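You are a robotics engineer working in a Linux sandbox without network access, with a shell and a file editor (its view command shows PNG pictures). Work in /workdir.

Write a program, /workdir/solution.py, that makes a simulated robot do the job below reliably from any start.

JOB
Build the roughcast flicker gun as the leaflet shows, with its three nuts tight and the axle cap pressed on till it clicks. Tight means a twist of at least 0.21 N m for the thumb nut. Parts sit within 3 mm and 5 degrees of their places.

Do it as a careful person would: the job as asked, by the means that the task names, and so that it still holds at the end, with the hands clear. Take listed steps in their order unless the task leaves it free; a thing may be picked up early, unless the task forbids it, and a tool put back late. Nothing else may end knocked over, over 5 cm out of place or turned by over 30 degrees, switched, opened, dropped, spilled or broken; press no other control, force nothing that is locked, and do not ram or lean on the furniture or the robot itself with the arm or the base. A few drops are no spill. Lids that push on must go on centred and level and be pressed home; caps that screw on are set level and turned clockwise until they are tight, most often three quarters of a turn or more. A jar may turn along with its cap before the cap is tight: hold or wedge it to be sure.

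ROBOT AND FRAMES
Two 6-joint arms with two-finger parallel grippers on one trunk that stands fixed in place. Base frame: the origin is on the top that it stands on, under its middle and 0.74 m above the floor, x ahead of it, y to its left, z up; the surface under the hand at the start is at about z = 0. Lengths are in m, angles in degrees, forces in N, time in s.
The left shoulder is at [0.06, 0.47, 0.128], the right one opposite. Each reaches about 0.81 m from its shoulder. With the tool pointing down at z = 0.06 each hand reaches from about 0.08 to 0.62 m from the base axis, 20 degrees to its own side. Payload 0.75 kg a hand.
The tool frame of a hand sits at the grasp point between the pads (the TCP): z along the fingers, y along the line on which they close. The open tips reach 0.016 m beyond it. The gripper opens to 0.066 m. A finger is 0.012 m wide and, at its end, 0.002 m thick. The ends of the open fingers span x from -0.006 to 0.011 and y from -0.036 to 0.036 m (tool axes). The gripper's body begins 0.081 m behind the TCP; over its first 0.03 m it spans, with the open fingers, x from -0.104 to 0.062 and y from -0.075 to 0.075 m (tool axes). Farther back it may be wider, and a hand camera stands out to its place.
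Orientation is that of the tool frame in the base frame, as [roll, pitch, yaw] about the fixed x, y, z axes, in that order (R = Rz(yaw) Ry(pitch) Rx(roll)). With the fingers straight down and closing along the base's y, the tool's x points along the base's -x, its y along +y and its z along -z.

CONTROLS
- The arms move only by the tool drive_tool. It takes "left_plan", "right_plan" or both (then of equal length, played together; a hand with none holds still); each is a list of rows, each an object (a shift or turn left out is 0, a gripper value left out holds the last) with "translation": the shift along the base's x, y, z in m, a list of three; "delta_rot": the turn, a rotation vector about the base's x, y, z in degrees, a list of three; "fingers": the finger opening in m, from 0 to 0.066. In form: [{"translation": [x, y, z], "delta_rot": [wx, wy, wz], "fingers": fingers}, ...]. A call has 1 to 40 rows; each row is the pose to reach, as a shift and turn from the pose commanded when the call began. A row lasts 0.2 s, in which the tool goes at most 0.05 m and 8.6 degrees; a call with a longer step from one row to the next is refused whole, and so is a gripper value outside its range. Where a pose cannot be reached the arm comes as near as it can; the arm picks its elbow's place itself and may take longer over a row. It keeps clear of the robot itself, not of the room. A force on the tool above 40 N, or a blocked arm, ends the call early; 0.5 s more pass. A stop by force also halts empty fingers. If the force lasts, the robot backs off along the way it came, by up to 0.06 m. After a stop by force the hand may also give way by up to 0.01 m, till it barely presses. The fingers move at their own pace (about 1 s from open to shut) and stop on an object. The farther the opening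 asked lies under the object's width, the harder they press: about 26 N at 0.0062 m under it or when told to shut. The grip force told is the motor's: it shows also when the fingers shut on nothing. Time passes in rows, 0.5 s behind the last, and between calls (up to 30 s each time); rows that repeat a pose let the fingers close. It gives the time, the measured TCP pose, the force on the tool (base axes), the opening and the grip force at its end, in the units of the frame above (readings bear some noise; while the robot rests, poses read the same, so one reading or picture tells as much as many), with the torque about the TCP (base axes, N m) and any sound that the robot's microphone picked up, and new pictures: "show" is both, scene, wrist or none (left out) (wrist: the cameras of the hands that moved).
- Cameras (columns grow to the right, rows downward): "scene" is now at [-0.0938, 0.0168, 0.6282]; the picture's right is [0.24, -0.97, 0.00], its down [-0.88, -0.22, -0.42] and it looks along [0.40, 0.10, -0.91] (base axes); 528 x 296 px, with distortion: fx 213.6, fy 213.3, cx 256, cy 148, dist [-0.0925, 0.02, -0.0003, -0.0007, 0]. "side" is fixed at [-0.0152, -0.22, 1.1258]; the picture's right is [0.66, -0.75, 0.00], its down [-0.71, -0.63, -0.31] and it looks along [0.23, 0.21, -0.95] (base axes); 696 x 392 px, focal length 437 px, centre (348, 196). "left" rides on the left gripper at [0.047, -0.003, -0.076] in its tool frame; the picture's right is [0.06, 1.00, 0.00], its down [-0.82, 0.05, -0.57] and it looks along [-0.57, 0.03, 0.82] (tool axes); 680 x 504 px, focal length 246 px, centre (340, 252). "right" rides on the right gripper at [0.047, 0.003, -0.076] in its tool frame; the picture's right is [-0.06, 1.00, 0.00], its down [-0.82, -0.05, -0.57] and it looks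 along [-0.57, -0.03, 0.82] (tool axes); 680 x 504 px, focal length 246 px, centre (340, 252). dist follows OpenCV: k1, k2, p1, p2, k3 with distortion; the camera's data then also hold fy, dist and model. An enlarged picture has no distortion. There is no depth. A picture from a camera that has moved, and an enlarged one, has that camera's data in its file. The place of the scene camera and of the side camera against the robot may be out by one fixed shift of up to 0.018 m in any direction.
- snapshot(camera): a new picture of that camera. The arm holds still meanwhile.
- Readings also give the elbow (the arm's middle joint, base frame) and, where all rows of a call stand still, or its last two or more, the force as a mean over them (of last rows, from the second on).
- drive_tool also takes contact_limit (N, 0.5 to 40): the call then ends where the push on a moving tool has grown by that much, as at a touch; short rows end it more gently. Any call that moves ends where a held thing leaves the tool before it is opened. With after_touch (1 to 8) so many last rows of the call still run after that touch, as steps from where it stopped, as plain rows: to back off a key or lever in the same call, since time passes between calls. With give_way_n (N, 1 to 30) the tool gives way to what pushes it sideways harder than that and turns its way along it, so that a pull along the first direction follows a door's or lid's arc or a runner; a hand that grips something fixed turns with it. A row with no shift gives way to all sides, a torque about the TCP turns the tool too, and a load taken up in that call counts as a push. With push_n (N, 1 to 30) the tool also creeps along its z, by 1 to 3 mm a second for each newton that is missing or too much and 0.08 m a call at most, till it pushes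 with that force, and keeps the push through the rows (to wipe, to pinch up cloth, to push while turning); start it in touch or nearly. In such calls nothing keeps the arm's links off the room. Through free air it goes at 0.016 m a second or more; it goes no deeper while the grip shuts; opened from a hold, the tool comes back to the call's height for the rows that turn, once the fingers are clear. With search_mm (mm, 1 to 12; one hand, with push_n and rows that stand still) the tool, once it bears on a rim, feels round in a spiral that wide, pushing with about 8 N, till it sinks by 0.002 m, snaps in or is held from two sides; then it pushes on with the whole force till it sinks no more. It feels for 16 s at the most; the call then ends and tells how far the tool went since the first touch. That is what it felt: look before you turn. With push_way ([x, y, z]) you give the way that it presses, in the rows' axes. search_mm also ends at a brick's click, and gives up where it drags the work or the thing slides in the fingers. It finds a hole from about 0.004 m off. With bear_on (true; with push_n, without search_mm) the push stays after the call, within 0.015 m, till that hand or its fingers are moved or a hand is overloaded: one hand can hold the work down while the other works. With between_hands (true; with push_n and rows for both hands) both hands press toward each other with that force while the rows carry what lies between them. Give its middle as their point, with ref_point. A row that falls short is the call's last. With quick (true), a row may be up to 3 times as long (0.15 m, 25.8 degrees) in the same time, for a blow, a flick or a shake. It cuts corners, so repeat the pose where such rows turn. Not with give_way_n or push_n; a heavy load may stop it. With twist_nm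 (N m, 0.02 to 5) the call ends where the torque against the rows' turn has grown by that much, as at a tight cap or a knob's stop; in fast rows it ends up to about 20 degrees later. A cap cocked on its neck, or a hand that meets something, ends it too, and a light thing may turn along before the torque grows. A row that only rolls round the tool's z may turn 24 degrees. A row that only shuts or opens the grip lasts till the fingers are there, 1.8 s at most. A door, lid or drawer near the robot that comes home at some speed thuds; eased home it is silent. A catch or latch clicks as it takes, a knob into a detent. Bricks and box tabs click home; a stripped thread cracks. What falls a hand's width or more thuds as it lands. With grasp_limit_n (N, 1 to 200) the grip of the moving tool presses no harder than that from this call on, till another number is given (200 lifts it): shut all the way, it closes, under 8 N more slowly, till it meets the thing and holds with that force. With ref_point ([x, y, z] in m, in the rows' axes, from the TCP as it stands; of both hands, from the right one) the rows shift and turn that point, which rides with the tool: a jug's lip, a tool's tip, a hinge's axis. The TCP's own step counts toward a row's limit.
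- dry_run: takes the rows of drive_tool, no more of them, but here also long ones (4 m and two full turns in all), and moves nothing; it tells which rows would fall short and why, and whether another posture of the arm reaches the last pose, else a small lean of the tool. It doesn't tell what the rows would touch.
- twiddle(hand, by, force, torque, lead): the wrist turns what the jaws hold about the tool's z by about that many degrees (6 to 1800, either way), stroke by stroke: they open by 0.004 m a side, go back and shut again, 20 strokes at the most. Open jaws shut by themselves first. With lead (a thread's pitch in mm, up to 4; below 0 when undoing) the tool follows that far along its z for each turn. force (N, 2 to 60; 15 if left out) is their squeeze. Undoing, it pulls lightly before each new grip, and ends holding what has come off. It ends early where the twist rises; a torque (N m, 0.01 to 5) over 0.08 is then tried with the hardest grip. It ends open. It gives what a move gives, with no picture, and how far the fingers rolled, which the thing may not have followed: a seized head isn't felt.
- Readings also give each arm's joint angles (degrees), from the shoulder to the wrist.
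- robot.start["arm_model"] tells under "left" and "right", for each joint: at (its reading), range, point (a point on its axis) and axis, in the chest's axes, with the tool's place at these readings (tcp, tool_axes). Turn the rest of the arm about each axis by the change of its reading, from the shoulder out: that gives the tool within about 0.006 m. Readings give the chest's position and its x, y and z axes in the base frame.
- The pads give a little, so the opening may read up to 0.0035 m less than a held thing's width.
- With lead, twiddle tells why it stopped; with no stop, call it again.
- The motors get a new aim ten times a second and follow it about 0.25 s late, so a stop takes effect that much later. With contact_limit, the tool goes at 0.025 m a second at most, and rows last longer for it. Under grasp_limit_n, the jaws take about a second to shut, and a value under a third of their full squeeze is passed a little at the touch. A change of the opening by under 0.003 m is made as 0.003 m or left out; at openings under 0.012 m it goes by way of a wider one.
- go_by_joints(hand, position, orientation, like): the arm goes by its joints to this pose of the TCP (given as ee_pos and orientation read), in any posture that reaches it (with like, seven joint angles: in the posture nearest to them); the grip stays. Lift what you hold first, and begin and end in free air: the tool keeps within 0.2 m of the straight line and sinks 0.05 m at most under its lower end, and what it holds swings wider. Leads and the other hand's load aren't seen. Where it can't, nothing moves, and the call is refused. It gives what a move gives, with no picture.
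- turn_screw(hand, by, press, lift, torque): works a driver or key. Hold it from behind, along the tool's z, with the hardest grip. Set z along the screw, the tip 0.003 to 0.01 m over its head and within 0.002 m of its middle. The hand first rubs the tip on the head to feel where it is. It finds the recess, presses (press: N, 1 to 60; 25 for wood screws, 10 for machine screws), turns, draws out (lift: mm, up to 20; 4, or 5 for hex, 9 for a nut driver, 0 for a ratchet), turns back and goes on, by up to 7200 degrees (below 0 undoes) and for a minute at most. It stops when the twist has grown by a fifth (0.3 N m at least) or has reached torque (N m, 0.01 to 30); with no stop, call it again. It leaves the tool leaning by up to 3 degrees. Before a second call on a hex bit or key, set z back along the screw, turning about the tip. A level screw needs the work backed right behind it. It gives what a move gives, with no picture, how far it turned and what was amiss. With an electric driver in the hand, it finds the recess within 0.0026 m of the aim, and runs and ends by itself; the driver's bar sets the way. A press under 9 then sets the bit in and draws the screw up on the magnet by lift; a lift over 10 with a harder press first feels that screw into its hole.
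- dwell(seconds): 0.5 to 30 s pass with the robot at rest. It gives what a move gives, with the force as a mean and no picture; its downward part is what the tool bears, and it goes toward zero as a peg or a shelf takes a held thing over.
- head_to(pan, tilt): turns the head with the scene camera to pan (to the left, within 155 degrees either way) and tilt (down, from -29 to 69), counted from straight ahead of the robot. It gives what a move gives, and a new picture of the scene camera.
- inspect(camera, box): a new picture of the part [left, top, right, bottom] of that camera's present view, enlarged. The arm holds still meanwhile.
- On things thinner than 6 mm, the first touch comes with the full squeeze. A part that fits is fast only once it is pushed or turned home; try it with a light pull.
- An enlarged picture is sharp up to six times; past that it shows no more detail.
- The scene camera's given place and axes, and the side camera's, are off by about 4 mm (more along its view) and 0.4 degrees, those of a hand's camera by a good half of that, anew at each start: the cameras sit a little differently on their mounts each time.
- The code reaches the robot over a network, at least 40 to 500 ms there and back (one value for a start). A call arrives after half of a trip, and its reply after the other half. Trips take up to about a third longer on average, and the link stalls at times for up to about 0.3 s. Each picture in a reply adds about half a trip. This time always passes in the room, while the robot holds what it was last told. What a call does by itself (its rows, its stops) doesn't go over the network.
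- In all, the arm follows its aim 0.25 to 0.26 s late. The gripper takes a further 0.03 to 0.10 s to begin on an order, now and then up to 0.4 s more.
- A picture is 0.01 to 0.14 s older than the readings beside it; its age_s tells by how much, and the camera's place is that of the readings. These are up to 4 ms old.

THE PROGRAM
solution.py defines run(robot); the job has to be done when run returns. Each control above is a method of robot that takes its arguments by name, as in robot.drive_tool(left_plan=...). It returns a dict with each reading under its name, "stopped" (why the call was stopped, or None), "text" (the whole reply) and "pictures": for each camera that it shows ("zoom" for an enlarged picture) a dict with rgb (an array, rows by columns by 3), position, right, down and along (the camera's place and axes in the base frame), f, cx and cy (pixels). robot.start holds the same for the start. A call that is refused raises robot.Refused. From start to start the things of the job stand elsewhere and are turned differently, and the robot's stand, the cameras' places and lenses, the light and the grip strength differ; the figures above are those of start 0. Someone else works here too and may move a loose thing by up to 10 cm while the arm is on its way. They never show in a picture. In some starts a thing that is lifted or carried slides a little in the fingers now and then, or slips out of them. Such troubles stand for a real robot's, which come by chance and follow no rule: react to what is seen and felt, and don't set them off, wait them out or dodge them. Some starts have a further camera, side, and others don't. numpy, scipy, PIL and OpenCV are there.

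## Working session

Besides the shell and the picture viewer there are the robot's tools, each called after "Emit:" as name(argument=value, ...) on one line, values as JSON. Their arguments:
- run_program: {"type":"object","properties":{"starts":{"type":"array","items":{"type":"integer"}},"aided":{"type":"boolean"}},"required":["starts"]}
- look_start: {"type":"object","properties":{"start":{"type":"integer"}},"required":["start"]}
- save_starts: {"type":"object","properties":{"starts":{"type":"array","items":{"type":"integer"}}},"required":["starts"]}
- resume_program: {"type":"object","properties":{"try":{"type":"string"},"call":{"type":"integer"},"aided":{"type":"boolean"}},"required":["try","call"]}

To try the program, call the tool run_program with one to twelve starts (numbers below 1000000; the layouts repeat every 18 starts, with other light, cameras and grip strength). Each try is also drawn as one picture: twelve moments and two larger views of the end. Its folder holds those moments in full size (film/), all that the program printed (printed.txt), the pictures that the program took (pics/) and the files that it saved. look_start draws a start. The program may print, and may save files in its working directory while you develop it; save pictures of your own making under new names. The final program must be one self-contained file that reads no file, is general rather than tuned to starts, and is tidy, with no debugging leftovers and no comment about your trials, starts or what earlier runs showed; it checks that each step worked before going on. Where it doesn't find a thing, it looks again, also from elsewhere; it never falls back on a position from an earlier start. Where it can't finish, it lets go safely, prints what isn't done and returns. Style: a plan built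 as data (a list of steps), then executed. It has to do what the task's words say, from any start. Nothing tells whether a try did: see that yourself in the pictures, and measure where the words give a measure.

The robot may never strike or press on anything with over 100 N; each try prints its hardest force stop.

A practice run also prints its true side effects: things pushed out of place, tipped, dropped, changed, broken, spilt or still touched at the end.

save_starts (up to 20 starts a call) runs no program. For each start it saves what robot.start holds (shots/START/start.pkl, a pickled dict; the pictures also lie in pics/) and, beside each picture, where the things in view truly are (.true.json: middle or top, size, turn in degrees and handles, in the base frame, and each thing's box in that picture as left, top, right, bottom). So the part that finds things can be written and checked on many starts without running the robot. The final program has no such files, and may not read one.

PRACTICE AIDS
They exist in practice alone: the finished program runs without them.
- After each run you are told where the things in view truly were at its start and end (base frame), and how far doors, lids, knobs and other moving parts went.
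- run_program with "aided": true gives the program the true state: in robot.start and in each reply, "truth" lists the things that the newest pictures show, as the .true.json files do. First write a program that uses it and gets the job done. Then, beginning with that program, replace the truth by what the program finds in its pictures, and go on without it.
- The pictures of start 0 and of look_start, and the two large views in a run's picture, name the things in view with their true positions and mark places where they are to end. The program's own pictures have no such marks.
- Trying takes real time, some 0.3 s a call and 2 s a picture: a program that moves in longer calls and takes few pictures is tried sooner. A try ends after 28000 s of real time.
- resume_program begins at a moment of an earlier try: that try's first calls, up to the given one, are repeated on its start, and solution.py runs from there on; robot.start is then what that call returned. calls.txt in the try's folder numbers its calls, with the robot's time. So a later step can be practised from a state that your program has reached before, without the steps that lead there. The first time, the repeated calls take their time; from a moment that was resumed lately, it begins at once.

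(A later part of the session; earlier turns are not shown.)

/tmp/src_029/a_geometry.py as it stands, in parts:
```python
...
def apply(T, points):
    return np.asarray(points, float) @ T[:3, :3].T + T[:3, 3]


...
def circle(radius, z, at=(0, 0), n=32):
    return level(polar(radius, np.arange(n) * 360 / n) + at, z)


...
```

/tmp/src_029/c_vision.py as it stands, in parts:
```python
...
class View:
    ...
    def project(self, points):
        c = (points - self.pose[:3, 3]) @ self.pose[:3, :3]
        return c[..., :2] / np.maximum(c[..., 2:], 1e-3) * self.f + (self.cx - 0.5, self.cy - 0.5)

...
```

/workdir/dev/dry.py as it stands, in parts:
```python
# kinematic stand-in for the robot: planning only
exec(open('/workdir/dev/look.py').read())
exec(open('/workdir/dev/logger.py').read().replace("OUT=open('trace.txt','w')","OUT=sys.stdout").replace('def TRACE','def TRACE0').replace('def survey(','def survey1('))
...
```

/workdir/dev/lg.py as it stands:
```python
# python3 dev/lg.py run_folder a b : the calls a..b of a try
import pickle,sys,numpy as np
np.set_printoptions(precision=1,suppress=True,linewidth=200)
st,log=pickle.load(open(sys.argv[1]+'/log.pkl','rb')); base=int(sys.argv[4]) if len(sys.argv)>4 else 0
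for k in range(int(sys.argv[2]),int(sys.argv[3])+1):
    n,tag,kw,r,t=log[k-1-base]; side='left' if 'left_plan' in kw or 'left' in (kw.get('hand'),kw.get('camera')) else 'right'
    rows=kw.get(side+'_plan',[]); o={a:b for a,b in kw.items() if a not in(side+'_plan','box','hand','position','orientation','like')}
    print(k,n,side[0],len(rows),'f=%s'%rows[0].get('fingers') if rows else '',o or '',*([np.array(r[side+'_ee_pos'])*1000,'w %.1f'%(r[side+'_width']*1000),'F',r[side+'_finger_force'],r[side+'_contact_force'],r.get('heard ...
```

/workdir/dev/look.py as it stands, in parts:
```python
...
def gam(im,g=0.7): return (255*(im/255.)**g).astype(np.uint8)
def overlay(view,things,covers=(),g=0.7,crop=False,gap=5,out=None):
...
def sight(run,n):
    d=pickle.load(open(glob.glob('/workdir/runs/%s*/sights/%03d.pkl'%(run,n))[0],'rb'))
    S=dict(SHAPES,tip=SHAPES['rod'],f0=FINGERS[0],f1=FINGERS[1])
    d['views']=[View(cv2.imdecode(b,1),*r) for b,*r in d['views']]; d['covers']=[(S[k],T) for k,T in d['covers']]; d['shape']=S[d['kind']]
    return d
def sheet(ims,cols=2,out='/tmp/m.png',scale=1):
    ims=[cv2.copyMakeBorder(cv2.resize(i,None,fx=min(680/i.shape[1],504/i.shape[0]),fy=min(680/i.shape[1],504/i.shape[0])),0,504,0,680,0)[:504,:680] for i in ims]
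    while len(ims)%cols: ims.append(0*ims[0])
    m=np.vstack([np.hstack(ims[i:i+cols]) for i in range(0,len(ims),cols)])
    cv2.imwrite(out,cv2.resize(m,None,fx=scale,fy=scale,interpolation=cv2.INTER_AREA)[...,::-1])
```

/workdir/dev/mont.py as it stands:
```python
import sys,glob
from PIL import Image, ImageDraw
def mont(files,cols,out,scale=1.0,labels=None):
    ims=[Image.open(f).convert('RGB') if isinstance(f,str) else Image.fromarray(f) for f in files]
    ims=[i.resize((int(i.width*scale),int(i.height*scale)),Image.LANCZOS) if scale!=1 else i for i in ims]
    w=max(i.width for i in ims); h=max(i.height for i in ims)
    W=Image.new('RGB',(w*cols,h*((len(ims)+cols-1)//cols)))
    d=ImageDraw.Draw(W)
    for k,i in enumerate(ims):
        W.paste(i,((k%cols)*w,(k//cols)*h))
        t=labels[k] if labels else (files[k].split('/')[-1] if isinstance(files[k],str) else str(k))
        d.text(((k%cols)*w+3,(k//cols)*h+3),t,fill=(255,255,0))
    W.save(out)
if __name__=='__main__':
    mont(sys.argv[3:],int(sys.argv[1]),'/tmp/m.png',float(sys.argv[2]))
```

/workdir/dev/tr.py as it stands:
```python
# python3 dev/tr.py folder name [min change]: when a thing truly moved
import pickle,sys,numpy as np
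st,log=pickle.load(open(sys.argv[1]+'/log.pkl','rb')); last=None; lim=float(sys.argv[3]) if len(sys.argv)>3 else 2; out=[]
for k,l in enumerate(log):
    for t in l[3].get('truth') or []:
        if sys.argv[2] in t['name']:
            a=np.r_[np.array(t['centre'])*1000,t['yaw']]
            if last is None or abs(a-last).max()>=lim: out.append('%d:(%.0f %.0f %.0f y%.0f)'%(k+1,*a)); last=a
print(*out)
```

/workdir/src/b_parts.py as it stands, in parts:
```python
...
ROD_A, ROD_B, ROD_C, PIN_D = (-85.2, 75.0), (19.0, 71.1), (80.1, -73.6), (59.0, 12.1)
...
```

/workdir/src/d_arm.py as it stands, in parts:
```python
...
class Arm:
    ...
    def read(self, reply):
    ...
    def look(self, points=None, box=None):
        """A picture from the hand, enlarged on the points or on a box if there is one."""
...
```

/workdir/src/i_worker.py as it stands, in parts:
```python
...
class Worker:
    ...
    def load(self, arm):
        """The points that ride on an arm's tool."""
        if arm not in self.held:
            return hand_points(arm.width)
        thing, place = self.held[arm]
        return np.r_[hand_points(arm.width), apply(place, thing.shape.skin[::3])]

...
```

```bash
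cd /workdir && cat > dev/t.sh <<'E'
# dev/t.sh run from to : trace lines by call number
awk -v a=$2 -v b=$3 '$1>=a && $1<=b' /workdir/runs/$1/trace.txt | sed -E 's/ +/ /g; s/\[ /[/g' | cut -c1-${4:-170}
E
chmod +x dev/t.sh; dev/t.sh 031_start24 385 470 | head -50; python3 dev/lg.py runs/031_start24 392 399; python3 - <<'E'
import pickle,re
st,log=pickle.load(open('/workdir/runs/031_start24/log.pkl','rb'))
print(log[396][3]['stopped'],log[396][3].get('heard'))
st,log=pickle.load(open('/workdir/runs/031_start27/log.pkl','rb'))
print(log[430][3]['stopped'],log[430][3].get('heard'))
E
dev/t.sh 031_start27 415 470
```

```text
388 617s sight#75 plate <333.7 38.2 116.6 y-81.9 t0.2> d [-0.6 0.2 -0.4 -0.1 0.1 0.1] m 0.75/0.70 seen 0.64
388 617s seated upper plate (0.77 0.16) 1.45
388 617s STATE s13 388
388 617s == set on the first nut left 0.05 <118.9 110.0 -0.0 y2.0 t0.0> <0.6 -2.4 19.0 y0.0 t180.0> -240 0.00
393 625s sight#76 nut <118.7 110.1 0.4 y11.2 t0.1> d [-0.1 0.1 0.4 -0.1 -0. 9.2] m 0.69/0.66 seen 1.00
395 629s at grip [-1.35 -0.89 -0.47] [-1.35 -0.89 -0.47 -0.04 -0.13 0.07]
396 630s shut 25.10 [-1.22 -0.94 0.33 -0.04 -0.02 -0.23]
397 632s TROUBLE set on the first nut the left hand lost what it held
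401 638s sight#77 plate <333.8 38.3 116.6 y-82.0 t0.1> d [-0.7 0.3 -0.4 -0.1 0. 0. ] m 0.81/0.80 seen 0.88
417 638s survey#78 gone new (nut <81.9 88.7 -0.0 y-3.5 t0.0>) missing []
417 638s == set on the first nut left 0.34 <81.9 88.7 -0.0 y-3.5 t0.0> <2.4 0.6 19.0 y0.0 t180.0> 30 0.00
421 651s sight#79 nut <82.7 89.0 -3.5 y-10.9 t0.0> d [0.8 0.4 -3.5 -0. 0. -7.4] m 0.65/0.60 seen 1.01
423 654s at grip [0.85 -0.37 -1.13] [0.85 -0.37 -1.13 0.2 -0.02 -0.15]
424 655s shut 26.90 [0.7 0.32 -0.93 0.1 -0.02 0.15]
427 657s sight#80 nut <84.3 86.9 47.3 y-10.9 t0.2> d [0.3 0.1 0.1 -0.1 -0.1 0. ] m 0.59/0.56 seen 0.99
427 657s in hand 26.90 [0.27 0.15 0.03 -0.07 -0.08 0.02]
428 657s sight#81 plate <333.6 38.3 116.6 y-82.1 t0.0> d [-0. -0.2 -0.4 -0. 0. -0. ] m 0.81/0.79 seen 0.86
431 663s sight#82 nut <415.7 146.2 159.3 y-51.6 t0.2> d [-0.1 -0. -0.1 0. 0.1 0.1] m 0.69/0.62 seen 1.00
431 663s in hand 26.90 [-0.06 -0.01 -0.05 0. 0.07 0.06]
432 663s sight#83 rod <395.6 132.1 -0.5 y-82.1 t0.0> d [0.8 -0.6 -0.4 -0. -0. -0. ] m 0.69/0.67 seen 0.73
434 666s above [0.46 0.55 3.38 0.1 0.08 0.04]
435 667s peck [-0.33 0.48 -7.52 0.08 0.18 0.05] [0.1 -1.7 1.6]
436 668s down [0.35 0.5 -0.72 0.1 0.08 0.06] [-0.5 -1.1 2.8] None
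440 670s sight#84 nut <395.9 132.9 117.5 y-52.0 t0.4> d [-0.4 0.6 -11.5 -0.1 0.3 0.1] m 0.75/0.73 seen 0.64
440 670s seated set on the first nut (11.56 0.36) 1.49
440 670s STATE s14 440
448 679s sight#85 nut <396.4 132.7 116.9 y-52.1 t0.2> d [0.5 0.2 -0.5 0.2 -0.2 -0.1] m 0.71/0.69 seen 0.62
449 681s regrip [0.58 1.74 -1.71] 0.25
450 682s regrip [-0.22 0.28 -1.51] 0.23
452 699s stroke 164.66 0.14 25.40 [0. -2. 7.2] False
457 705s sight#86 nut <396.0 131.8 116.9 y-25.9 t0.1> d [-0. -1. -0. 0.1 0. -4.6] m 0.68/0.64 seen 0.65
458 707s regrip [1.05 0.44 -1.62] 0.38
460 723s stroke 164.83 0.11 25.40 [3. -3.2 8. ] False
465 728s sight#87 nut <396.4 132.1 117.1 y-7.1 t0.1> d [0.4 0.3 0.2 0.1 0. -11.6] m 0.78/0.75 seen 0.62
466 730s regrip [-0.59 1.14 -1.59] 0.21
468 732s tighten 0.17
469 732s tighten 0.10
470 733s tighten 0.04
392 snapshot l 0  {'camera': 'left'}
393 inspect l 0  {'camera': 'left'}
394 drive_tool l 3 f=None  [119.7 109.   35.6] w 53.0 F 0.1 [0.1, -0.5, 1.8]  
395 drive_tool l 4 f=None  [119.7 108.5  18.5] w 53.0 F 0.1 [-0.9, -0.3, 2.2]  
396 drive_tool l 1 f=0.0 {'grasp_limit_n': 200} [119.6 108.6  17.7] w 25.1 F 32.5 [0.6, 0.7, 2.2]  
397 drive_tool l 6 f=None  [120.3 105.3  73.3] w 0.0 F 25.0 [1.0, -2.5, -2.9]  stopped in row 6 (left hand): the held thing left the tool; 
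398 drive_tool l 5 f=None  [119.7 105.2 118.7] w 0.0 F 25.1 [0.9, 0.9, -2.5]  
399 go_by_joints l 0   [119.7 105.  118.9] w 0.0 F 24.8 [-1.0, 2.0, -1.9]  
stopped in row 6 (left hand): the held thing left the tool; the commanded pose is now the measured one None
stopped in row 5 (left hand): the held thing left the tool; the commanded pose is now the measured one None
415 686s sight#76 frame <345.5 137.3 -0.1 y-85.0 t0.0> d [-0.1 0.4 -0.1 -0. 0. -0.1] m 0.78/0.77 seen 0.25
417 691s above [-0.12 0.64 6.75 0.08 0.13 -0.18]
418 692s peck [-0.06 -0.43 -5.88 0.03 0.2 0.03] [0.8 -1.1 2.4]
419 698s down [-0.88 -0.25 -0.02 0.05 0.51 -0.42] [-6. 4.3 9. ] None
423 702s sight#77 handle <413.0 229.1 4.6 y-160.0 t0.2> d [-0.3 -0.4 0.6 0.2 0.1 0. ] m 0.70/0.63 seen 0.58
423 702s seated handle (0.83 0.16) 1.33
423 702s STATE s10 423
423 702s == flicker bar left 0.11 <385.9 559.3 14.0 y-0.0 t0.0> <0.5 0.1 116.1 y15.0 t170.0> 15 0.00
427 708s sight#78 bar <385.8 559.3 14.0 y0.0 t0.1> d [-0.2 -0. 0. -0.1 0. 0. ] m 0.75/0.73 seen 0.99
429 712s at grip [-0.17 1.18 -0.75] [-0.17 1.18 -0.75 -0.32 -0.29 -0.18]
430 714s shut 12.20 [0.31 0.88 -0.32 -0.24 -0.19 -0.28]
431 715s TROUBLE flicker bar the left hand lost what it held
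435 721s sight#79 frame <345.3 137.2 0.0 y-85.0 t0.0> d [0.1 -0.3 0. -0. 0. 0. ] m 0.83/0.80 seen 0.62
451 721s survey#80 gone new (bar <386.0 558.9 14.0 y-0.0 t0.0>) missing []
451 721s == flicker bar left 0.12 <386.0 558.9 14.0 y-0.0 t0.0> <0.5 0.1 116.1 y15.0 t170.0> 15 0.00
455 736s sight#81 bar <385.6 558.6 14.3 y0.0 t0.1> d [-0.4 -0.2 0.3 -0.1 0. 0. ] m 0.79/0.74 seen 0.90
457 740s at grip [-0.62 1.05 -0.24] [-0.62 1.05 -0.24 -0.06 -0.39 -0.29]
458 741s shut 12.10 [0.25 1.14 0.65 -0.06 -0.19 -0.29]
461 743s sight#82 bar <384.1 559.7 63.2 y-0.0 t0.4> d [0.8 0.8 -0. -0.2 -0.4 0. ] m 0.73/0.67 seen 0.93
461 743s in hand 12.10 [0.67 0.77 -0.15 -0.16 -0.38 0. ]
462 743s sight#83 frame <345.3 137.1 0.0 y-85.0 t0.0> d [0. 0. 0. -0. 0. -0.] m 0.82/0.80 seen 0.63
465 750s sight#84 bar <342.6 68.0 159.0 y-69.8 t0.2> d [-0.1 -0. 0.3 0. -0. -0. ] m 0.72/0.70 seen 0.93
465 750s in hand 12.10 [-0.09 -0.05 0.15 0.02 -0.03 -0. ]
466 750s sight#85 frame <345.1 137.4 0.1 y-85.0 t0.0> d [-0.3 -0.2 0.1 0. 0. -0.1] m 0.80/0.79 seen 0.52
468 755s above [0.79 -2.48 6.52 -0.09 -0.08 -0.13]
469 756s peck [0.5 -0.24 -6.07 0.03 -0.15 0.02] [5.7 -6.7 3.2]
470 762s down [-0.04 0.16 0.38 0.1 0.07 -0.1 ] [0.2 0.3 4.1] None
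```

```bash
cd /workdir && dev/t.sh 031_start27 290 345 | grep -v "^[0-9]* [0-9]*s in hand" | head -24; python3 dev/tr.py runs/031_start27 xx; dev/t.sh 031_start29 320 420 | grep -v "^[0-9]* [0-9]*s in hand" | head -40
```

```text
293 491s sight#48 wheel <205.9 521.0 1.2 y6.4 t0.1> d [-0.4 0.3 1.2 0. 0.1 -0.4] m 0.75/0.72 seen 0.99
295 494s at grip [-0.82 0.61 -0.33] [-0.82 0.61 -0.33 0.03 -0.01 -0.22]
296 496s shut 30.80 [-0.57 0.65 0.21 0.09 0.09 -0.13]
299 498s sight#49 wheel <202.4 519.6 52.2 y3.1 t19.5> d [-6.2 -0.9 -1.6 -5.5 19.5 -3.1] m 0.46/0.31 seen 0.96
299 498s TROUBLE third wheel the wheel is not seen in the hand
303 510s sight#50 wheel <154.3 76.6 29.1 y-85.8 t6.2> d [0.6 -1.1 -1.9 -6.3 -0.7 -1. ] m 0.50/0.37 seen 0.97
309 519s sight#51 wheel <158.6 78.5 0.8 y-86.4 t0.1> d [1.3 -1.5 0.8 0.1 -0.1 -1.5] m 0.78/0.75 seen 1.00
311 525s sight#52 frame <345.3 137.0 -0.0 y-84.9 t0.0> d [0.1 0.1 -0. -0. 0. 0. ] m 0.83/0.80 seen 0.84
327 525s survey#53 gone new missing []
327 525s == third wheel left 0.47 <158.6 78.5 0.8 y-86.4 t0.1> <0.5 0.3 27.6 y30.0 t170.0> 0 6.00
331 540s sight#54 wheel <158.6 78.9 0.5 y-86.5 t0.2> d [-0.4 -0. -0.3 0. -0.1 -0.1] m 0.74/0.71 seen 1.08
333 544s at grip [0.31 -1.89 1.54] [0.31 -1.89 1.54 -0.08 0.03 0.41]
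334 545s shut 30.10 [0.7 -1.34 2.41 -0.09 0.22 0.41]
337 547s sight#55 wheel <157.5 78.2 50.9 y-86.1 t0.5> d [1.1 -1. -0.3 0.1 -0.3 -0.1] m 0.67/0.53 seen 0.99
338 547s sight#56 frame <345.2 137.0 -0.0 y-84.9 t0.0> d [0. -0.1 -0. -0. -0. 0. ] m 0.59/0.56 seen 0.77
341 553s sight#57 wheel <310.1 75.1 194.0 y-84.8 t0.8> d [0. 0. -0.1 -0.3 0.1 0. ] m 0.68/0.56 seen 0.97
342 553s sight#58 shaft <342.1 137.2 4.0 y-84.8 t0.9> d [1.3 -3.5 0.3 -1.1 -0.1 -0.3] m 0.62/0.58 seen 0.44
344 558s above [1.04 -0.88 4.05 0.4 0.2 -0.43]
345 560s peck [-0.6 -0.28 -5.62 0.02 -0.12 -0.17] [1. -1.7 1.3]

323 532s sight#65 hood <497.2 -285.4 -0.5 y-56.3 t0.2> d [19.9 4.6 -0.5 -0. -0.2 -24.1] m 0.16/0.11 seen 0.68
323 532s TROUBLE hood the hood is not where it was
326 538s sight#66 frame <309.3 134.4 -0.1 y-86.1 t0.0> d [-0.1 0.3 -0.1 0. 0. 0.1] m 0.83/0.80 seen 0.55
337 538s survey#67 gone new (hood <430.4 -218.9 -0.0 y-35.2 t0.1>) missing []
337 538s detour hood 9.23 (right 0.22 <200.0 -120.0 0.0 y-86.1 t0.0>)
342 558s sight#68 hood <430.9 -218.8 0.2 y-35.5 t0.0> d [0.3 0.4 0.2 -0.1 0. -0.3] m 0.63/0.61 seen 0.94
344 562s at grip [-1.08 0.8 -0.71] [-1.08 0.8 -0.71 0.05 -0.31 -0.19]
345 564s shut 3.20 [-1.58 0.64 0.3 0.15 -0.4 -0.08]
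349 565s sight#69 hood <426.5 -217.1 45.0 y-32.8 t1.6> d [-3.6 2.3 -0.1 -0.3 0.5 2.6] m 0.55/0.52 seen 0.83
353 570s sight#70 hood <199.8 -117.5 27.1 y-85.7 t0.3> d [-0.3 0.2 -0.7 0. 0.4 -0.1] m 0.51/0.45 seen 0.72
360 577s sight#71 hood <200.5 -119.8 0.0 y-85.6 t0.1> d [-0.2 0.5 0. 0. -0. 0.5] m 0.55/0.51 seen 0.63
360 577s == hood left 0.72 <200.5 -119.8 0.0 y-85.6 t0.1> <-46.3 -47.1 110.1 y-45.0 t170.0> 0 0.00
366 593s sight#72 hood <200.3 -119.8 0.2 y-85.0 t0.3> d [0. -0.2 0.2 0.2 0.2 0.6] m 0.53/0.46 seen 0.76
368 597s at grip [-0.29 0.82 -0.79] [-0.29 0.82 -0.79 0.19 -0.22 -0.08]
369 598s shut 2.60 [0.1 -0.05 3.53 0.03 0.08 0.1 ]
373 600s sight#73 hood <200.1 -114.8 50.0 y-83.9 t1.2> d [-3.9 1.3 -0.5 -0.8 0.4 1.2] m 0.42/0.37 seen 0.73
373 600s TROUBLE hood the hood is not seen in the hand
378 607s sight#74 hood <201.6 -114.6 24.1 y-82.5 t1.4> d [-4.1 1.1 -0.7 -0.9 0.5 3.1] m 0.45/0.39 seen 0.73
385 614s sight#75 hood <204.3 -117.3 0.1 y-84.7 t0.2> d [-2.4 4.4 0.1 0.1 -0.2 1.4] m 0.47/0.43 seen 0.62
387 622s sight#76 frame <309.4 134.4 -0.1 y-86.1 t0.0> d [0. 0. -0. -0. 0. -0.] m 0.83/0.80 seen 0.54
398 622s survey#77 gone new missing []
398 622s == hood left 0.94 <204.3 -117.3 0.1 y-84.7 t0.2> <-66.1 -2.5 109.0 y0.0 t180.0> 0 0.00
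404 635s sight#78 hood <203.9 -117.3 0.5 y-82.8 t0.2> d [-0.1 -0.3 0.4 -0.1 0. 1.9] m 0.56/0.52 seen 0.80
406 639s at grip [-0.45 0.67 -0.19] [-0.45 0.67 -0.19 -0.27 -0.01 -0.17]
407 640s shut 2.30 [-0.52 -0.35 -0.21 0.04 0.09 -0.37]
411 642s sight#79 hood <201.0 -112.6 45.1 y-84.8 t1.6> d [-2.7 -2.5 -1.1 0.2 1.2 -2. ] m 0.51/0.47 seen 0.78
412 642s sight#80 frame <309.4 134.4 -0.0 y-86.1 t0.0> d [-0. 0. -0. -0. 0. -0.] m 0.70/0.66 seen 0.53
416 650s sight#81 hood <310.2 133.9 186.4 y-85.7 t0.7> d [-0.3 -0.1 -0.7 -0.2 -0.2 -0. ] m 0.64/0.55 seen 0.90
418 653s above [-0.95 0.41 3.45 0.1 -0.03 -0. ]
419 654s peck [-0.69 0.6 -4.44 0.09 -0.03 -0.07] [2.7 -4. 1. ]
420 661s down [-1.01 0.21 -0.91 0.03 0.02 -0.04] [0.6 -0.4 3.8] None
```

```bash
cd /workdir && cat > dev/show.py <<'E'
# python3 dev/show.py cols scale run:n[:view] ... : overlays of logged sights -> /tmp/m.png
exec(open('/workdir/dev/look.py').read())
ims=[]
for a in sys.argv[3:]:
    run,n,*k=a.split(':'); d=sight(run,int(n))
    for v in ([d['views'][int(k[0])]] if k else d['views']):
        ims.append(overlay(v,[(d['shape'],d['pose'])],d['covers'],gap=9)); cv2.putText(ims[-1],a,(5,25),0,0.8,(255,255,0),2)
sheet(ims,int(sys.argv[1]),scale=float(sys.argv[2]))
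E
python3 dev/show.py 3 0.75 031_start27:49 031_start24:79:1 031_start29:73; dev/t.sh 031_start25 335 440 | grep -v "^[0-9]* [0-9]*s in hand" | cut -c1-140| head -70
```

```text
338 601s sight#65 hood <275.1 36.6 190.7 y-92.9 t1.2> d [-0.4 0.1 -0.3 -0.2 -0.7 -0.4] m 0.63/0.58 seen 0.72
340 605s above [1.43 0.59 2.12 -0.19 -0.57 0.07]
341 606s peck [0.04 0.33 -9.36 -0.15 -0.05 0.08] [3.8 10.2 1.3]
342 610s down [-14.82 0.52 107.6 1.04 4.81 0.27] [-1.1 -2.1 -2.4] stopped in row 11 (right hand): the force on the tool changed by as much a
343 611s down [-17.01 0.78 106.65 1.2 5.28 0.44] [-0.6 -2.3 0.2] stopped in row 3 (right hand): the force on the tool changed by as much as 
345 614s sight#66 frame <279.6 34.9 0.0 y-92.8 t0.0> d [-0.1 0.2 0. 0. 0. 0.1] m 0.79/0.70 seen 0.43
350 616s sight#67 hood <277.8 27.0 195.1 y-93.2 t5.3> d [9.6 -0.6 0.3 -0.5 -6. -0.4] m 0.61/0.60 seen 0.69
352 621s above [-0.05 -0.08 4.45 0.01 0.14 0.07]
353 622s peck [-0.24 -0.18 -6.98 0.01 -0.06 0.18] [3.8 8.5 0.3]
354 625s down [-13.5 -0.36 106.39 0.57 3.22 0.5 ] [-0.8 -1.9 -0.8] stopped in row 10 (right hand): the force on the tool changed by as much 
355 627s down [-14.26 -0.7 105.23 0.79 3.51 0.5 ] [-1.8 -3.1 -1.6] stopped in row 3 (right hand): the force on the tool changed by as much a
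357 630s sight#68 frame <279.5 34.9 0.0 y-92.8 t0.0> d [0.1 -0. 0. 0. 0. 0. ] m 0.78/0.68 seen 0.43
362 632s sight#69 hood <279.1 26.7 193.5 y-93.1 t5.0> d [8.7 -0.7 0.5 -0.7 -5.1 -0.2] m 0.63/0.60 seen 0.74
364 636s above [0.77 -0.62 6.42 -0.04 0.03 0.03]
365 638s peck [-0.03 -0.16 -6.8 -0. 0.13 0.03] [3.5 7.6 0. ]
366 641s down [-12.74 -0.13 107.48 0.65 2.91 0.32] [-0.6 0.2 -1.1] stopped in row 9 (right hand): the force on the tool changed by as much a
367 642s down [-14.12 -0.65 105.71 0.55 3.33 0.33] [-0.4 -2.8 -0.5] stopped in row 3 (right hand): the force on the tool changed by as much 
369 645s sight#70 frame <279.4 34.8 0.0 y-92.8 t0.0> d [0.1 -0.1 0. 0. 0. 0. ] m 0.77/0.72 seen 0.42
374 648s sight#71 hood <279.0 26.6 195.2 y-93.0 t4.8> d [8.4 0.2 -0.1 0.3 -4.9 -0.3] m 0.63/0.60 seen 0.73
376 652s above [-0.93 -2.29 1.39 -0.09 -0.15 0.41]
377 653s peck [-1.8 -0.99 -6.81 0.09 -0.07 0.38] [0.5 0.8 1.1]
378 656s down [-13.01 0.3 105.68 0.52 3.11 -0.01] [-0.5 -1.7 -1.1] stopped in row 10 (right hand): the force on the tool changed by as much 
379 658s down [-14.2 -1.06 103.36 0.48 3.37 0.43] [-0.8 -3.3 0.7] stopped in row 4 (right hand): the force on the tool changed by as much as
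381 660s sight#72 frame <279.3 34.8 0.0 y-92.8 t0.0> d [0. -0.1 0. 0. -0. -0. ] m 0.76/0.70 seen 0.42
386 662s sight#73 hood <279.0 29.7 196.5 y-92.9 t3.2> d [6.4 -0. 0.3 -0. -3.6 -0.1] m 0.56/0.51 seen 0.74
388 667s above [-1.47 -1.27 3.39 -0.11 -0.2 0.32]
389 668s peck [-0.52 -0.57 -9. 0.05 -0.19 0.16] [0.7 2.6 0.7]
390 671s down [-10.97 -1.17 103.31 0.97 2.63 0.48] [-1.9 -2. -4. ] stopped in row 11 (right hand): the force on the tool changed by as much 
391 673s down [-9.22 -1.14 101.09 0.68 2.32 0.65] [-0.8 -3.1 -2.3] stopped in row 4 (right hand): the force on the tool changed by as much a
392 675s TROUBLE hood it does not go on
398 687s sight#74 hood <201.4 -206.0 31.2 y-93.4 t1.5> d [3.4 -0.3 0.5 -0. -1.6 -0.2] m 0.64/0.52 seen 0.82
405 694s sight#75 hood <201.8 -201.1 -1.6 y-94.1 t0.3> d [1. 1.8 -1.6 0. -0.3 -1.4] m 0.64/0.54 seen 0.80
407 711s sight#76 frame <279.2 34.8 0.0 y-92.8 t0.0> d [-0. -0.1 0. -0. 0. -0.1] m 0.80/0.75 seen 0.56
418 711s survey#77 gone new (cap <495.8 -265.9 -0.0 y0.0 t0.0>) missing []
418 711s == hood right 3.03 <201.8 -201.1 -1.6 y-94.1 t0.3> <1.4 -66.1 110.6 y180.0 t160.0> -360 0.00
423 723s sight#78 hood <202.4 -201.0 -0.7 y-93.6 t0.5> d [-0.1 0.6 1. 0.4 0.2 0.5] m 0.61/0.56 seen 0.83
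425 727s at grip [0.29 -0.39 -0.25] [0.29 -0.39 -0.25 -0.08 -0.22 -0.22]
426 729s shut 3.00 [0.18 0.16 0. -0.11 -0.26 -0.03]
430 730s sight#79 hood <201.2 -197.0 46.9 y-89.0 t0.8> d [-5.2 -1.7 -0.1 -1.1 0.9 4.9] m 0.62/0.55 seen 0.79
431 730s sight#80 frame <279.2 34.8 0.0 y-92.8 t0.0> d [-0. -0. 0. -0. 0. 0.] m 0.80/0.75 seen 0.56
435 740s sight#81 hood <280.6 34.8 191.0 y-94.0 t1.1> d [-0.7 0.1 -0.3 -0.3 -0.8 -1.1] m 0.62/0.55 seen 0.70
437 744s above [-0.97 -0.26 1.42 -0.32 -0.07 0.23]
438 746s peck [-0.31 -0.83 -7.97 -0.35 0.07 0.13] [3.6 10.8 0.9]
439 749s down [-15.4 0.89 108.45 0.87 4.68 0.47] [0.3 -2.8 -2.5] stopped in row 11 (right hand): the force on the tool changed by as much as
440 750s down [-18.45 0.75 107.15 0.98 5.34 0.72] [-1.7 -1.5 1.1] stopped in row 3 (right hand): the force on the tool changed by as much as
```

View /tmp/m.png

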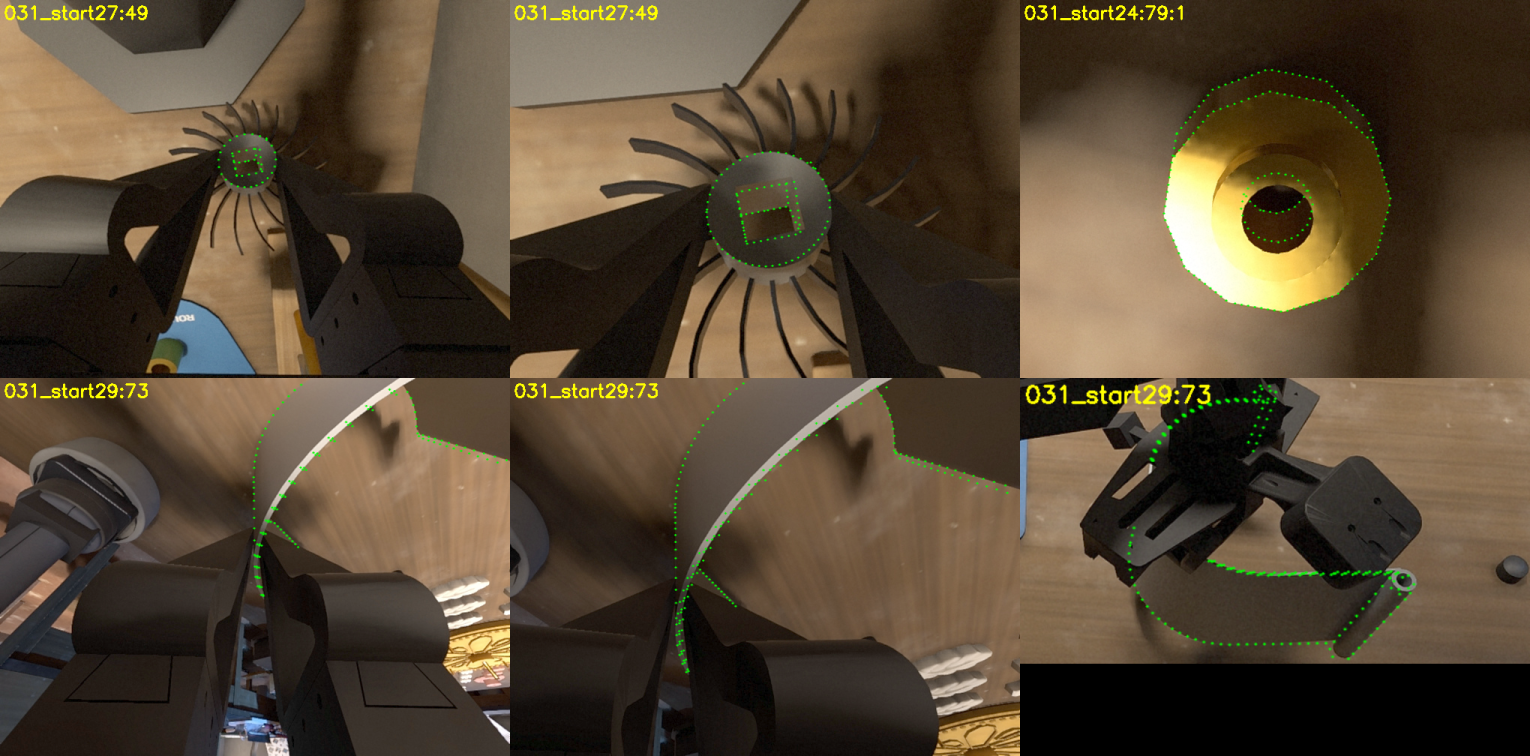

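```bash
cd /workdir && grep "== hood" runs/031_start25/trace.txt; dev/t.sh 031_start25 325 339 | grep sight; dev/t.sh 031_start25 441 520 | grep -v "^[0-9]* [0-9]*s in hand" | cut -c1-110| head -24; python3 dev/tr.py runs/031_start25 hood 1 | cut -c1-900; echo; for d in runs/029_* runs/031_*; do grep "== hood" $d/trace.txt | tail -1 | cut -d' ' -f5- | tr '\n' ' '; awk '/== hood/{f=1} /STATE s12/{f=0} f' $d/trace.txt | grep " down " | tail -1 | sed -E 's/ +/ /g' | cut -d' ' -f3- | cut -c1-70; done
```

```text
320 576s == hood right 2.66 <372.7 -214.5 -0.0 y-90.7 t0.0> <1.4 -66.1 110.6 y180.0 t160.0> -360 0.00
418 711s == hood right 3.03 <201.8 -201.1 -1.6 y-94.1 t0.3> <1.4 -66.1 110.6 y180.0 t160.0> -360 0.00
326 586s sight#62 hood <373.0 -214.1 0.1 y-90.5 t0.3> d [-0.4 0.3 0.1 0.2 0.1 0.3] m 0.62/0.57 seen 0.98
333 593s sight#63 hood <372.1 -208.1 48.7 y-87.4 t0.9> d [-5.5 -2.3 -1.3 -0.6 0.7 3.9] m 0.57/0.52 seen 0.84
334 593s sight#64 frame <279.4 34.9 0.1 y-92.9 t0.0> d [0.2 0.2 0. -0. 0. -0. ] m 0.80/0.74 seen 0.56
338 601s sight#65 hood <275.1 36.6 190.7 y-92.9 t1.2> d [-0.4 0.1 -0.3 -0.2 -0.7 -0.4] m 0.63/0.58 seen 0.72
442 753s sight#82 frame <279.3 34.7 0.0 y-92.8 t0.0> d [0.1 0.1 0. 0. 0. 0.1] m 0.79/0.70 seen 0.43
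447 756s sight#83 hood <274.9 24.3 189.8 y-92.9 t6.3> d [10.8 -0.9 -0.2 0. -6.2 -0.4] m 0.61/0.57 seen 0.69
449 760s above [-0.14 -1.18 5.78 -0.11 0.06 0.29]
450 761s peck [-0.43 -1.59 -4.86 -0.17 0.11 0.18] [3.2 7.8 1.4]
451 764s down [-13.45 -0.17 107.32 0.7 3.66 0.41] [-0.7 -1.5 -3.3] stopped in row 10 (right hand): the force o
452 766s down [-15.68 -0.2 106.21 0.78 4.13 0.62] [-0.2 -1.7 1. ] stopped in row 3 (right hand): the force on 
454 769s sight#84 frame <279.3 34.7 0.0 y-92.7 t0.0> d [0. -0. 0. 0. 0. 0.1] m 0.79/0.69 seen 0.42
459 771s sight#85 hood <276.6 26.2 192.3 y-93.1 t5.0> d [8.5 -0.5 0.2 -0.4 -5. -0.5] m 0.61/0.60 seen 0.72
461 775s above [-1.14 -0.49 9.52 0. 0.53 -0.08]
462 777s peck [-0.41 -0.27 -3.8 0.15 0.28 0.17] [3.9 8. -0.6]
463 780s down [-11.46 0.17 106.64 0.64 2.41 0.16] [-0.9 -0.5 -2.9] stopped in row 9 (right hand): the force on
464 782s down [-11.29 -0.52 104.81 0.79 2.35 0.5 ] [-1.2 -2.6 -2.6] stopped in row 3 (right hand): the force o
466 784s sight#86 frame <279.0 34.6 0.0 y-92.7 t0.0> d [0.1 -0.2 0. 0. 0. 0.1] m 0.78/0.74 seen 0.42
471 787s sight#87 hood <278.9 28.2 193.5 y-92.8 t4.6> d [7.5 -0.4 0.3 -0.3 -4.5 -0.3] m 0.62/0.58 seen 0.73
473 791s above [-0.94 -0.98 3.38 -0.1 -0.32 -0.02]
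474 792s peck [-0.81 -1.1 -9.91 0.07 -0.37 0.24] [1.2 4.1 0.1]
475 794s down [-11.19 0.71 107.02 0.59 2.32 0.25] [-0.2 0. -2.6] stopped in row 8 (right hand): the force on t
476 796s down [-13.44 -0.96 103.73 0.52 2.8 0.61] [-1.1 -2.7 0.1] stopped in row 4 (right hand): the force on 
478 799s sight#88 frame <279.0 34.6 0.0 y-92.6 t0.0> d [0.1 -0.1 0. -0. -0. 0. ] m 0.77/0.73 seen 0.42
483 802s sight#89 hood <278.8 29.4 195.4 y-92.7 t3.5> d [7.1 0.2 -0.2 0. -3.9 -0.1] m 0.58/0.55 seen 0.74
485 806s above [0.2 -0.21 4.36 0.06 -0.04 0.25]
486 807s peck [-0.24 0.99 -6.63 0.31 0.03 0.21] [0.6 0.5 1.1]
487 813s down [-1.27 -0.35 -0.16 0.16 0.1 0.35] [1. 1.5 0.2] None
492 816s sight#90 hood <278.6 34.6 4.1 y-91.9 t0.1> d [-0. -0.4 0.1 -0.1 -0.1 0.7] m 0.66/0.60 seen 0.84
1:(365 -222 56 y-91) 329:(365 -218 56 y-87) 330:(366 -217 105 y-88) 332:(366 -217 106 y-88) 335:(267 30 248 y-93) 338:(268 30 248 y-93) 339:(268 29 234 y-93) 340:(272 26 196 y-93) 341:(272 27 184 y-93) 342:(271 30 168 y-93) 343:(271 31 168 y-93) 344:(269 23 243 y-93) 345:(270 23 243 y-93) 346:(269 22 243 y-93) 347:(270 24 252 y-93) 348:(270 24 253 y-93) 351:(270 25 232 y-93) 352:(272 26 198 y-93) 353:(271 27 186 y-92) 354:(271 31 168 y-93) 355:(271 31 167 y-93) 356:(270 23 244 y-93) 358:(271 23 244 y-93) 359:(271 23 250 y-93) 360:(271 24 250 y-93) 361:(272 24 251 y-93) 363:(270 28 234 y-93) 364:(271 26 199 y-93) 365:(271 26 186 y-93) 366:(271 31 168 y-93) 368:(270 23 244 y-93) 370:(271 24 245 y-93) 371:(270 23 252 y-93) 373:(270 23 253 y-93) 375:(270 26 237 y-93) 376:(269 27 195 y-92) 377:(271 28 187 y-93) 378:(271 31 168 y-93) 379:(271 31 166 y-93) 380:(270 23 241 y-93) 381:(270 23 242 

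right 3.32 <380.7 -219.2 -0.0 y-90.1 t0.1> <-30.2 -58.9 110.6 y150.0 t150.0> -360 0.00 down [-0.9 -0.32 -0.69 -0.06 -0.06 0.12] [-2. -4.1 7.7] None
right 4.00 <549.2 -364.5 -0.0 y-94.3 t0.1> <3.3 -66.1 110.6 y180.0 t150.0> -360 0.00 down [-0.1 0.16 -0.02 0.07 0.01 0.15] [ 0.1 -2.9 6.1] None
right 3.68 <419.0 -271.0 -0.0 y-84.2 t0.1> <-13.9 -64.7 110.6 y165.0 t150.0> -360 0.00 down [-0.82 -0.61 -0.49 0.04 0.26 0.33] [ 0.1 -0.3 1.6] None
right 3.49 <392.5 -276.8 -0.0 y75.5 t0.0> <6.1 -66.1 108.9 y-0.0 t160.0> -360 0.00 down [-0.48 0.97 1.9 0.31 0.11 0.08] [ 0.8 -0.5 -0.1] None
right 3.80 <427.1 -228.2 -0.1 y-85.9 t0.1> <-13.9 -64.7 110.6 y165.0 t150.0> -360 0.00 down [-0.38 -0.27 -0.31 -0.11 0.02 0.26] [ 2. -1.1 2.7] None
right 3.96 <416.0 -149.0 -0.1 y-89.1 t0.1> <-13.9 -64.7 110.6 y165.0 t150.0> -360 0.00 down [-0.19 -1.39 -0.48 -0.01 0.05 0.18] [-0.2 -1.3 4.6] None
right 3.63 <368.5 -212.3 -0.0 y179.8 t0.0> <-13.9 -64.7 110.6 y165.0 t150.0> -360 0.00 down [ 0.18 -0.95 0.18 -0.31 -0.42 0.3 ] [ 0. -1.9 -0.1] stopped in ro
right 3.03 <201.8 -201.1 -1.6 y-94.1 t0.3> <1.4 -66.1 110.6 y180.0 t160.0> -360 0.00 down [-1.27 -0.35 -0.16 0.16 0.1 0.35] [1. 1.5 0.2] None
left 6.09 <431.0 -121.9 -0.1 y-90.3 t0.0> <-5.2 -66.1 110.1 y-0.0 t140.0> -360 0.00 down [-0.06 0.09 -0.01 -0.08 -0.2 0.45] [0.2 0.5 4.7] None
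right 3.11 <436.4 -198.3 -0.1 y-88.3 t0.0> <-30.2 -58.9 110.6 y150.0 t150.0> -360 0.00 down [ 0.19 -0.71 -0.3 0.06 0.13 0.05] [ 1. -0.9 0.6] None
left 0.94 <204.3 -117.3 0.1 y-84.7 t0.2> <-66.1 -2.5 109.0 y0.0 t180.0> 0 0.00 down [-1.01 0.21 -0.91 0.03 0.02 -0.04] [ 0.6 -0.4 3.8] None
```

```bash
cd /workdir && grep -E "sight.* frame" runs/031_start25/trace.txt | awk '$1>280 && $1<320' | cut -c1-60; cat > /tmp/c5.py <<'E'
exec(open('/workdir/dev/look.py').read())
ims=[]
for run in ('031_start25','031_start28','031_start29','031_start24'):
    l=[x for x in open('/workdir/runs/%s/trace.txt'%run)]
    k=[i for i,x in enumerate(l) if '== handle' in x][0]
    n=[int(x.split('#')[1].split()[0]) for x in l[k:k+12] if 'sight#' in x and ' frame ' in x][1]
    d=sight(run,n); v=d['views'][1]; im=gam(v.rgb,0.6).copy()
    for z in (115,121,137):
        for u in v.project(apply(d['pose'],circle(7,z,ROD_A,n=8))): cv2.circle(im,(int(u[0]),int(u[1])),2,(0,255,0) if z==115 else (255,0,0),-1)
    ims.append(im)
sheet(ims,2,scale=0.9)
E
python3 /tmp/c5.py
```

```text
281 511s sight#54 frame <279.1 34.6 0.3 y-92.6 t0.1> d [-0.1
307 551s sight#58 frame <279.3 35.0 0.1 y-92.9 t0.0> d [-0.4
311 559s sight#60 frame <279.1 35.1 -0.0 y-92.9 t0.0> d [-0.
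```

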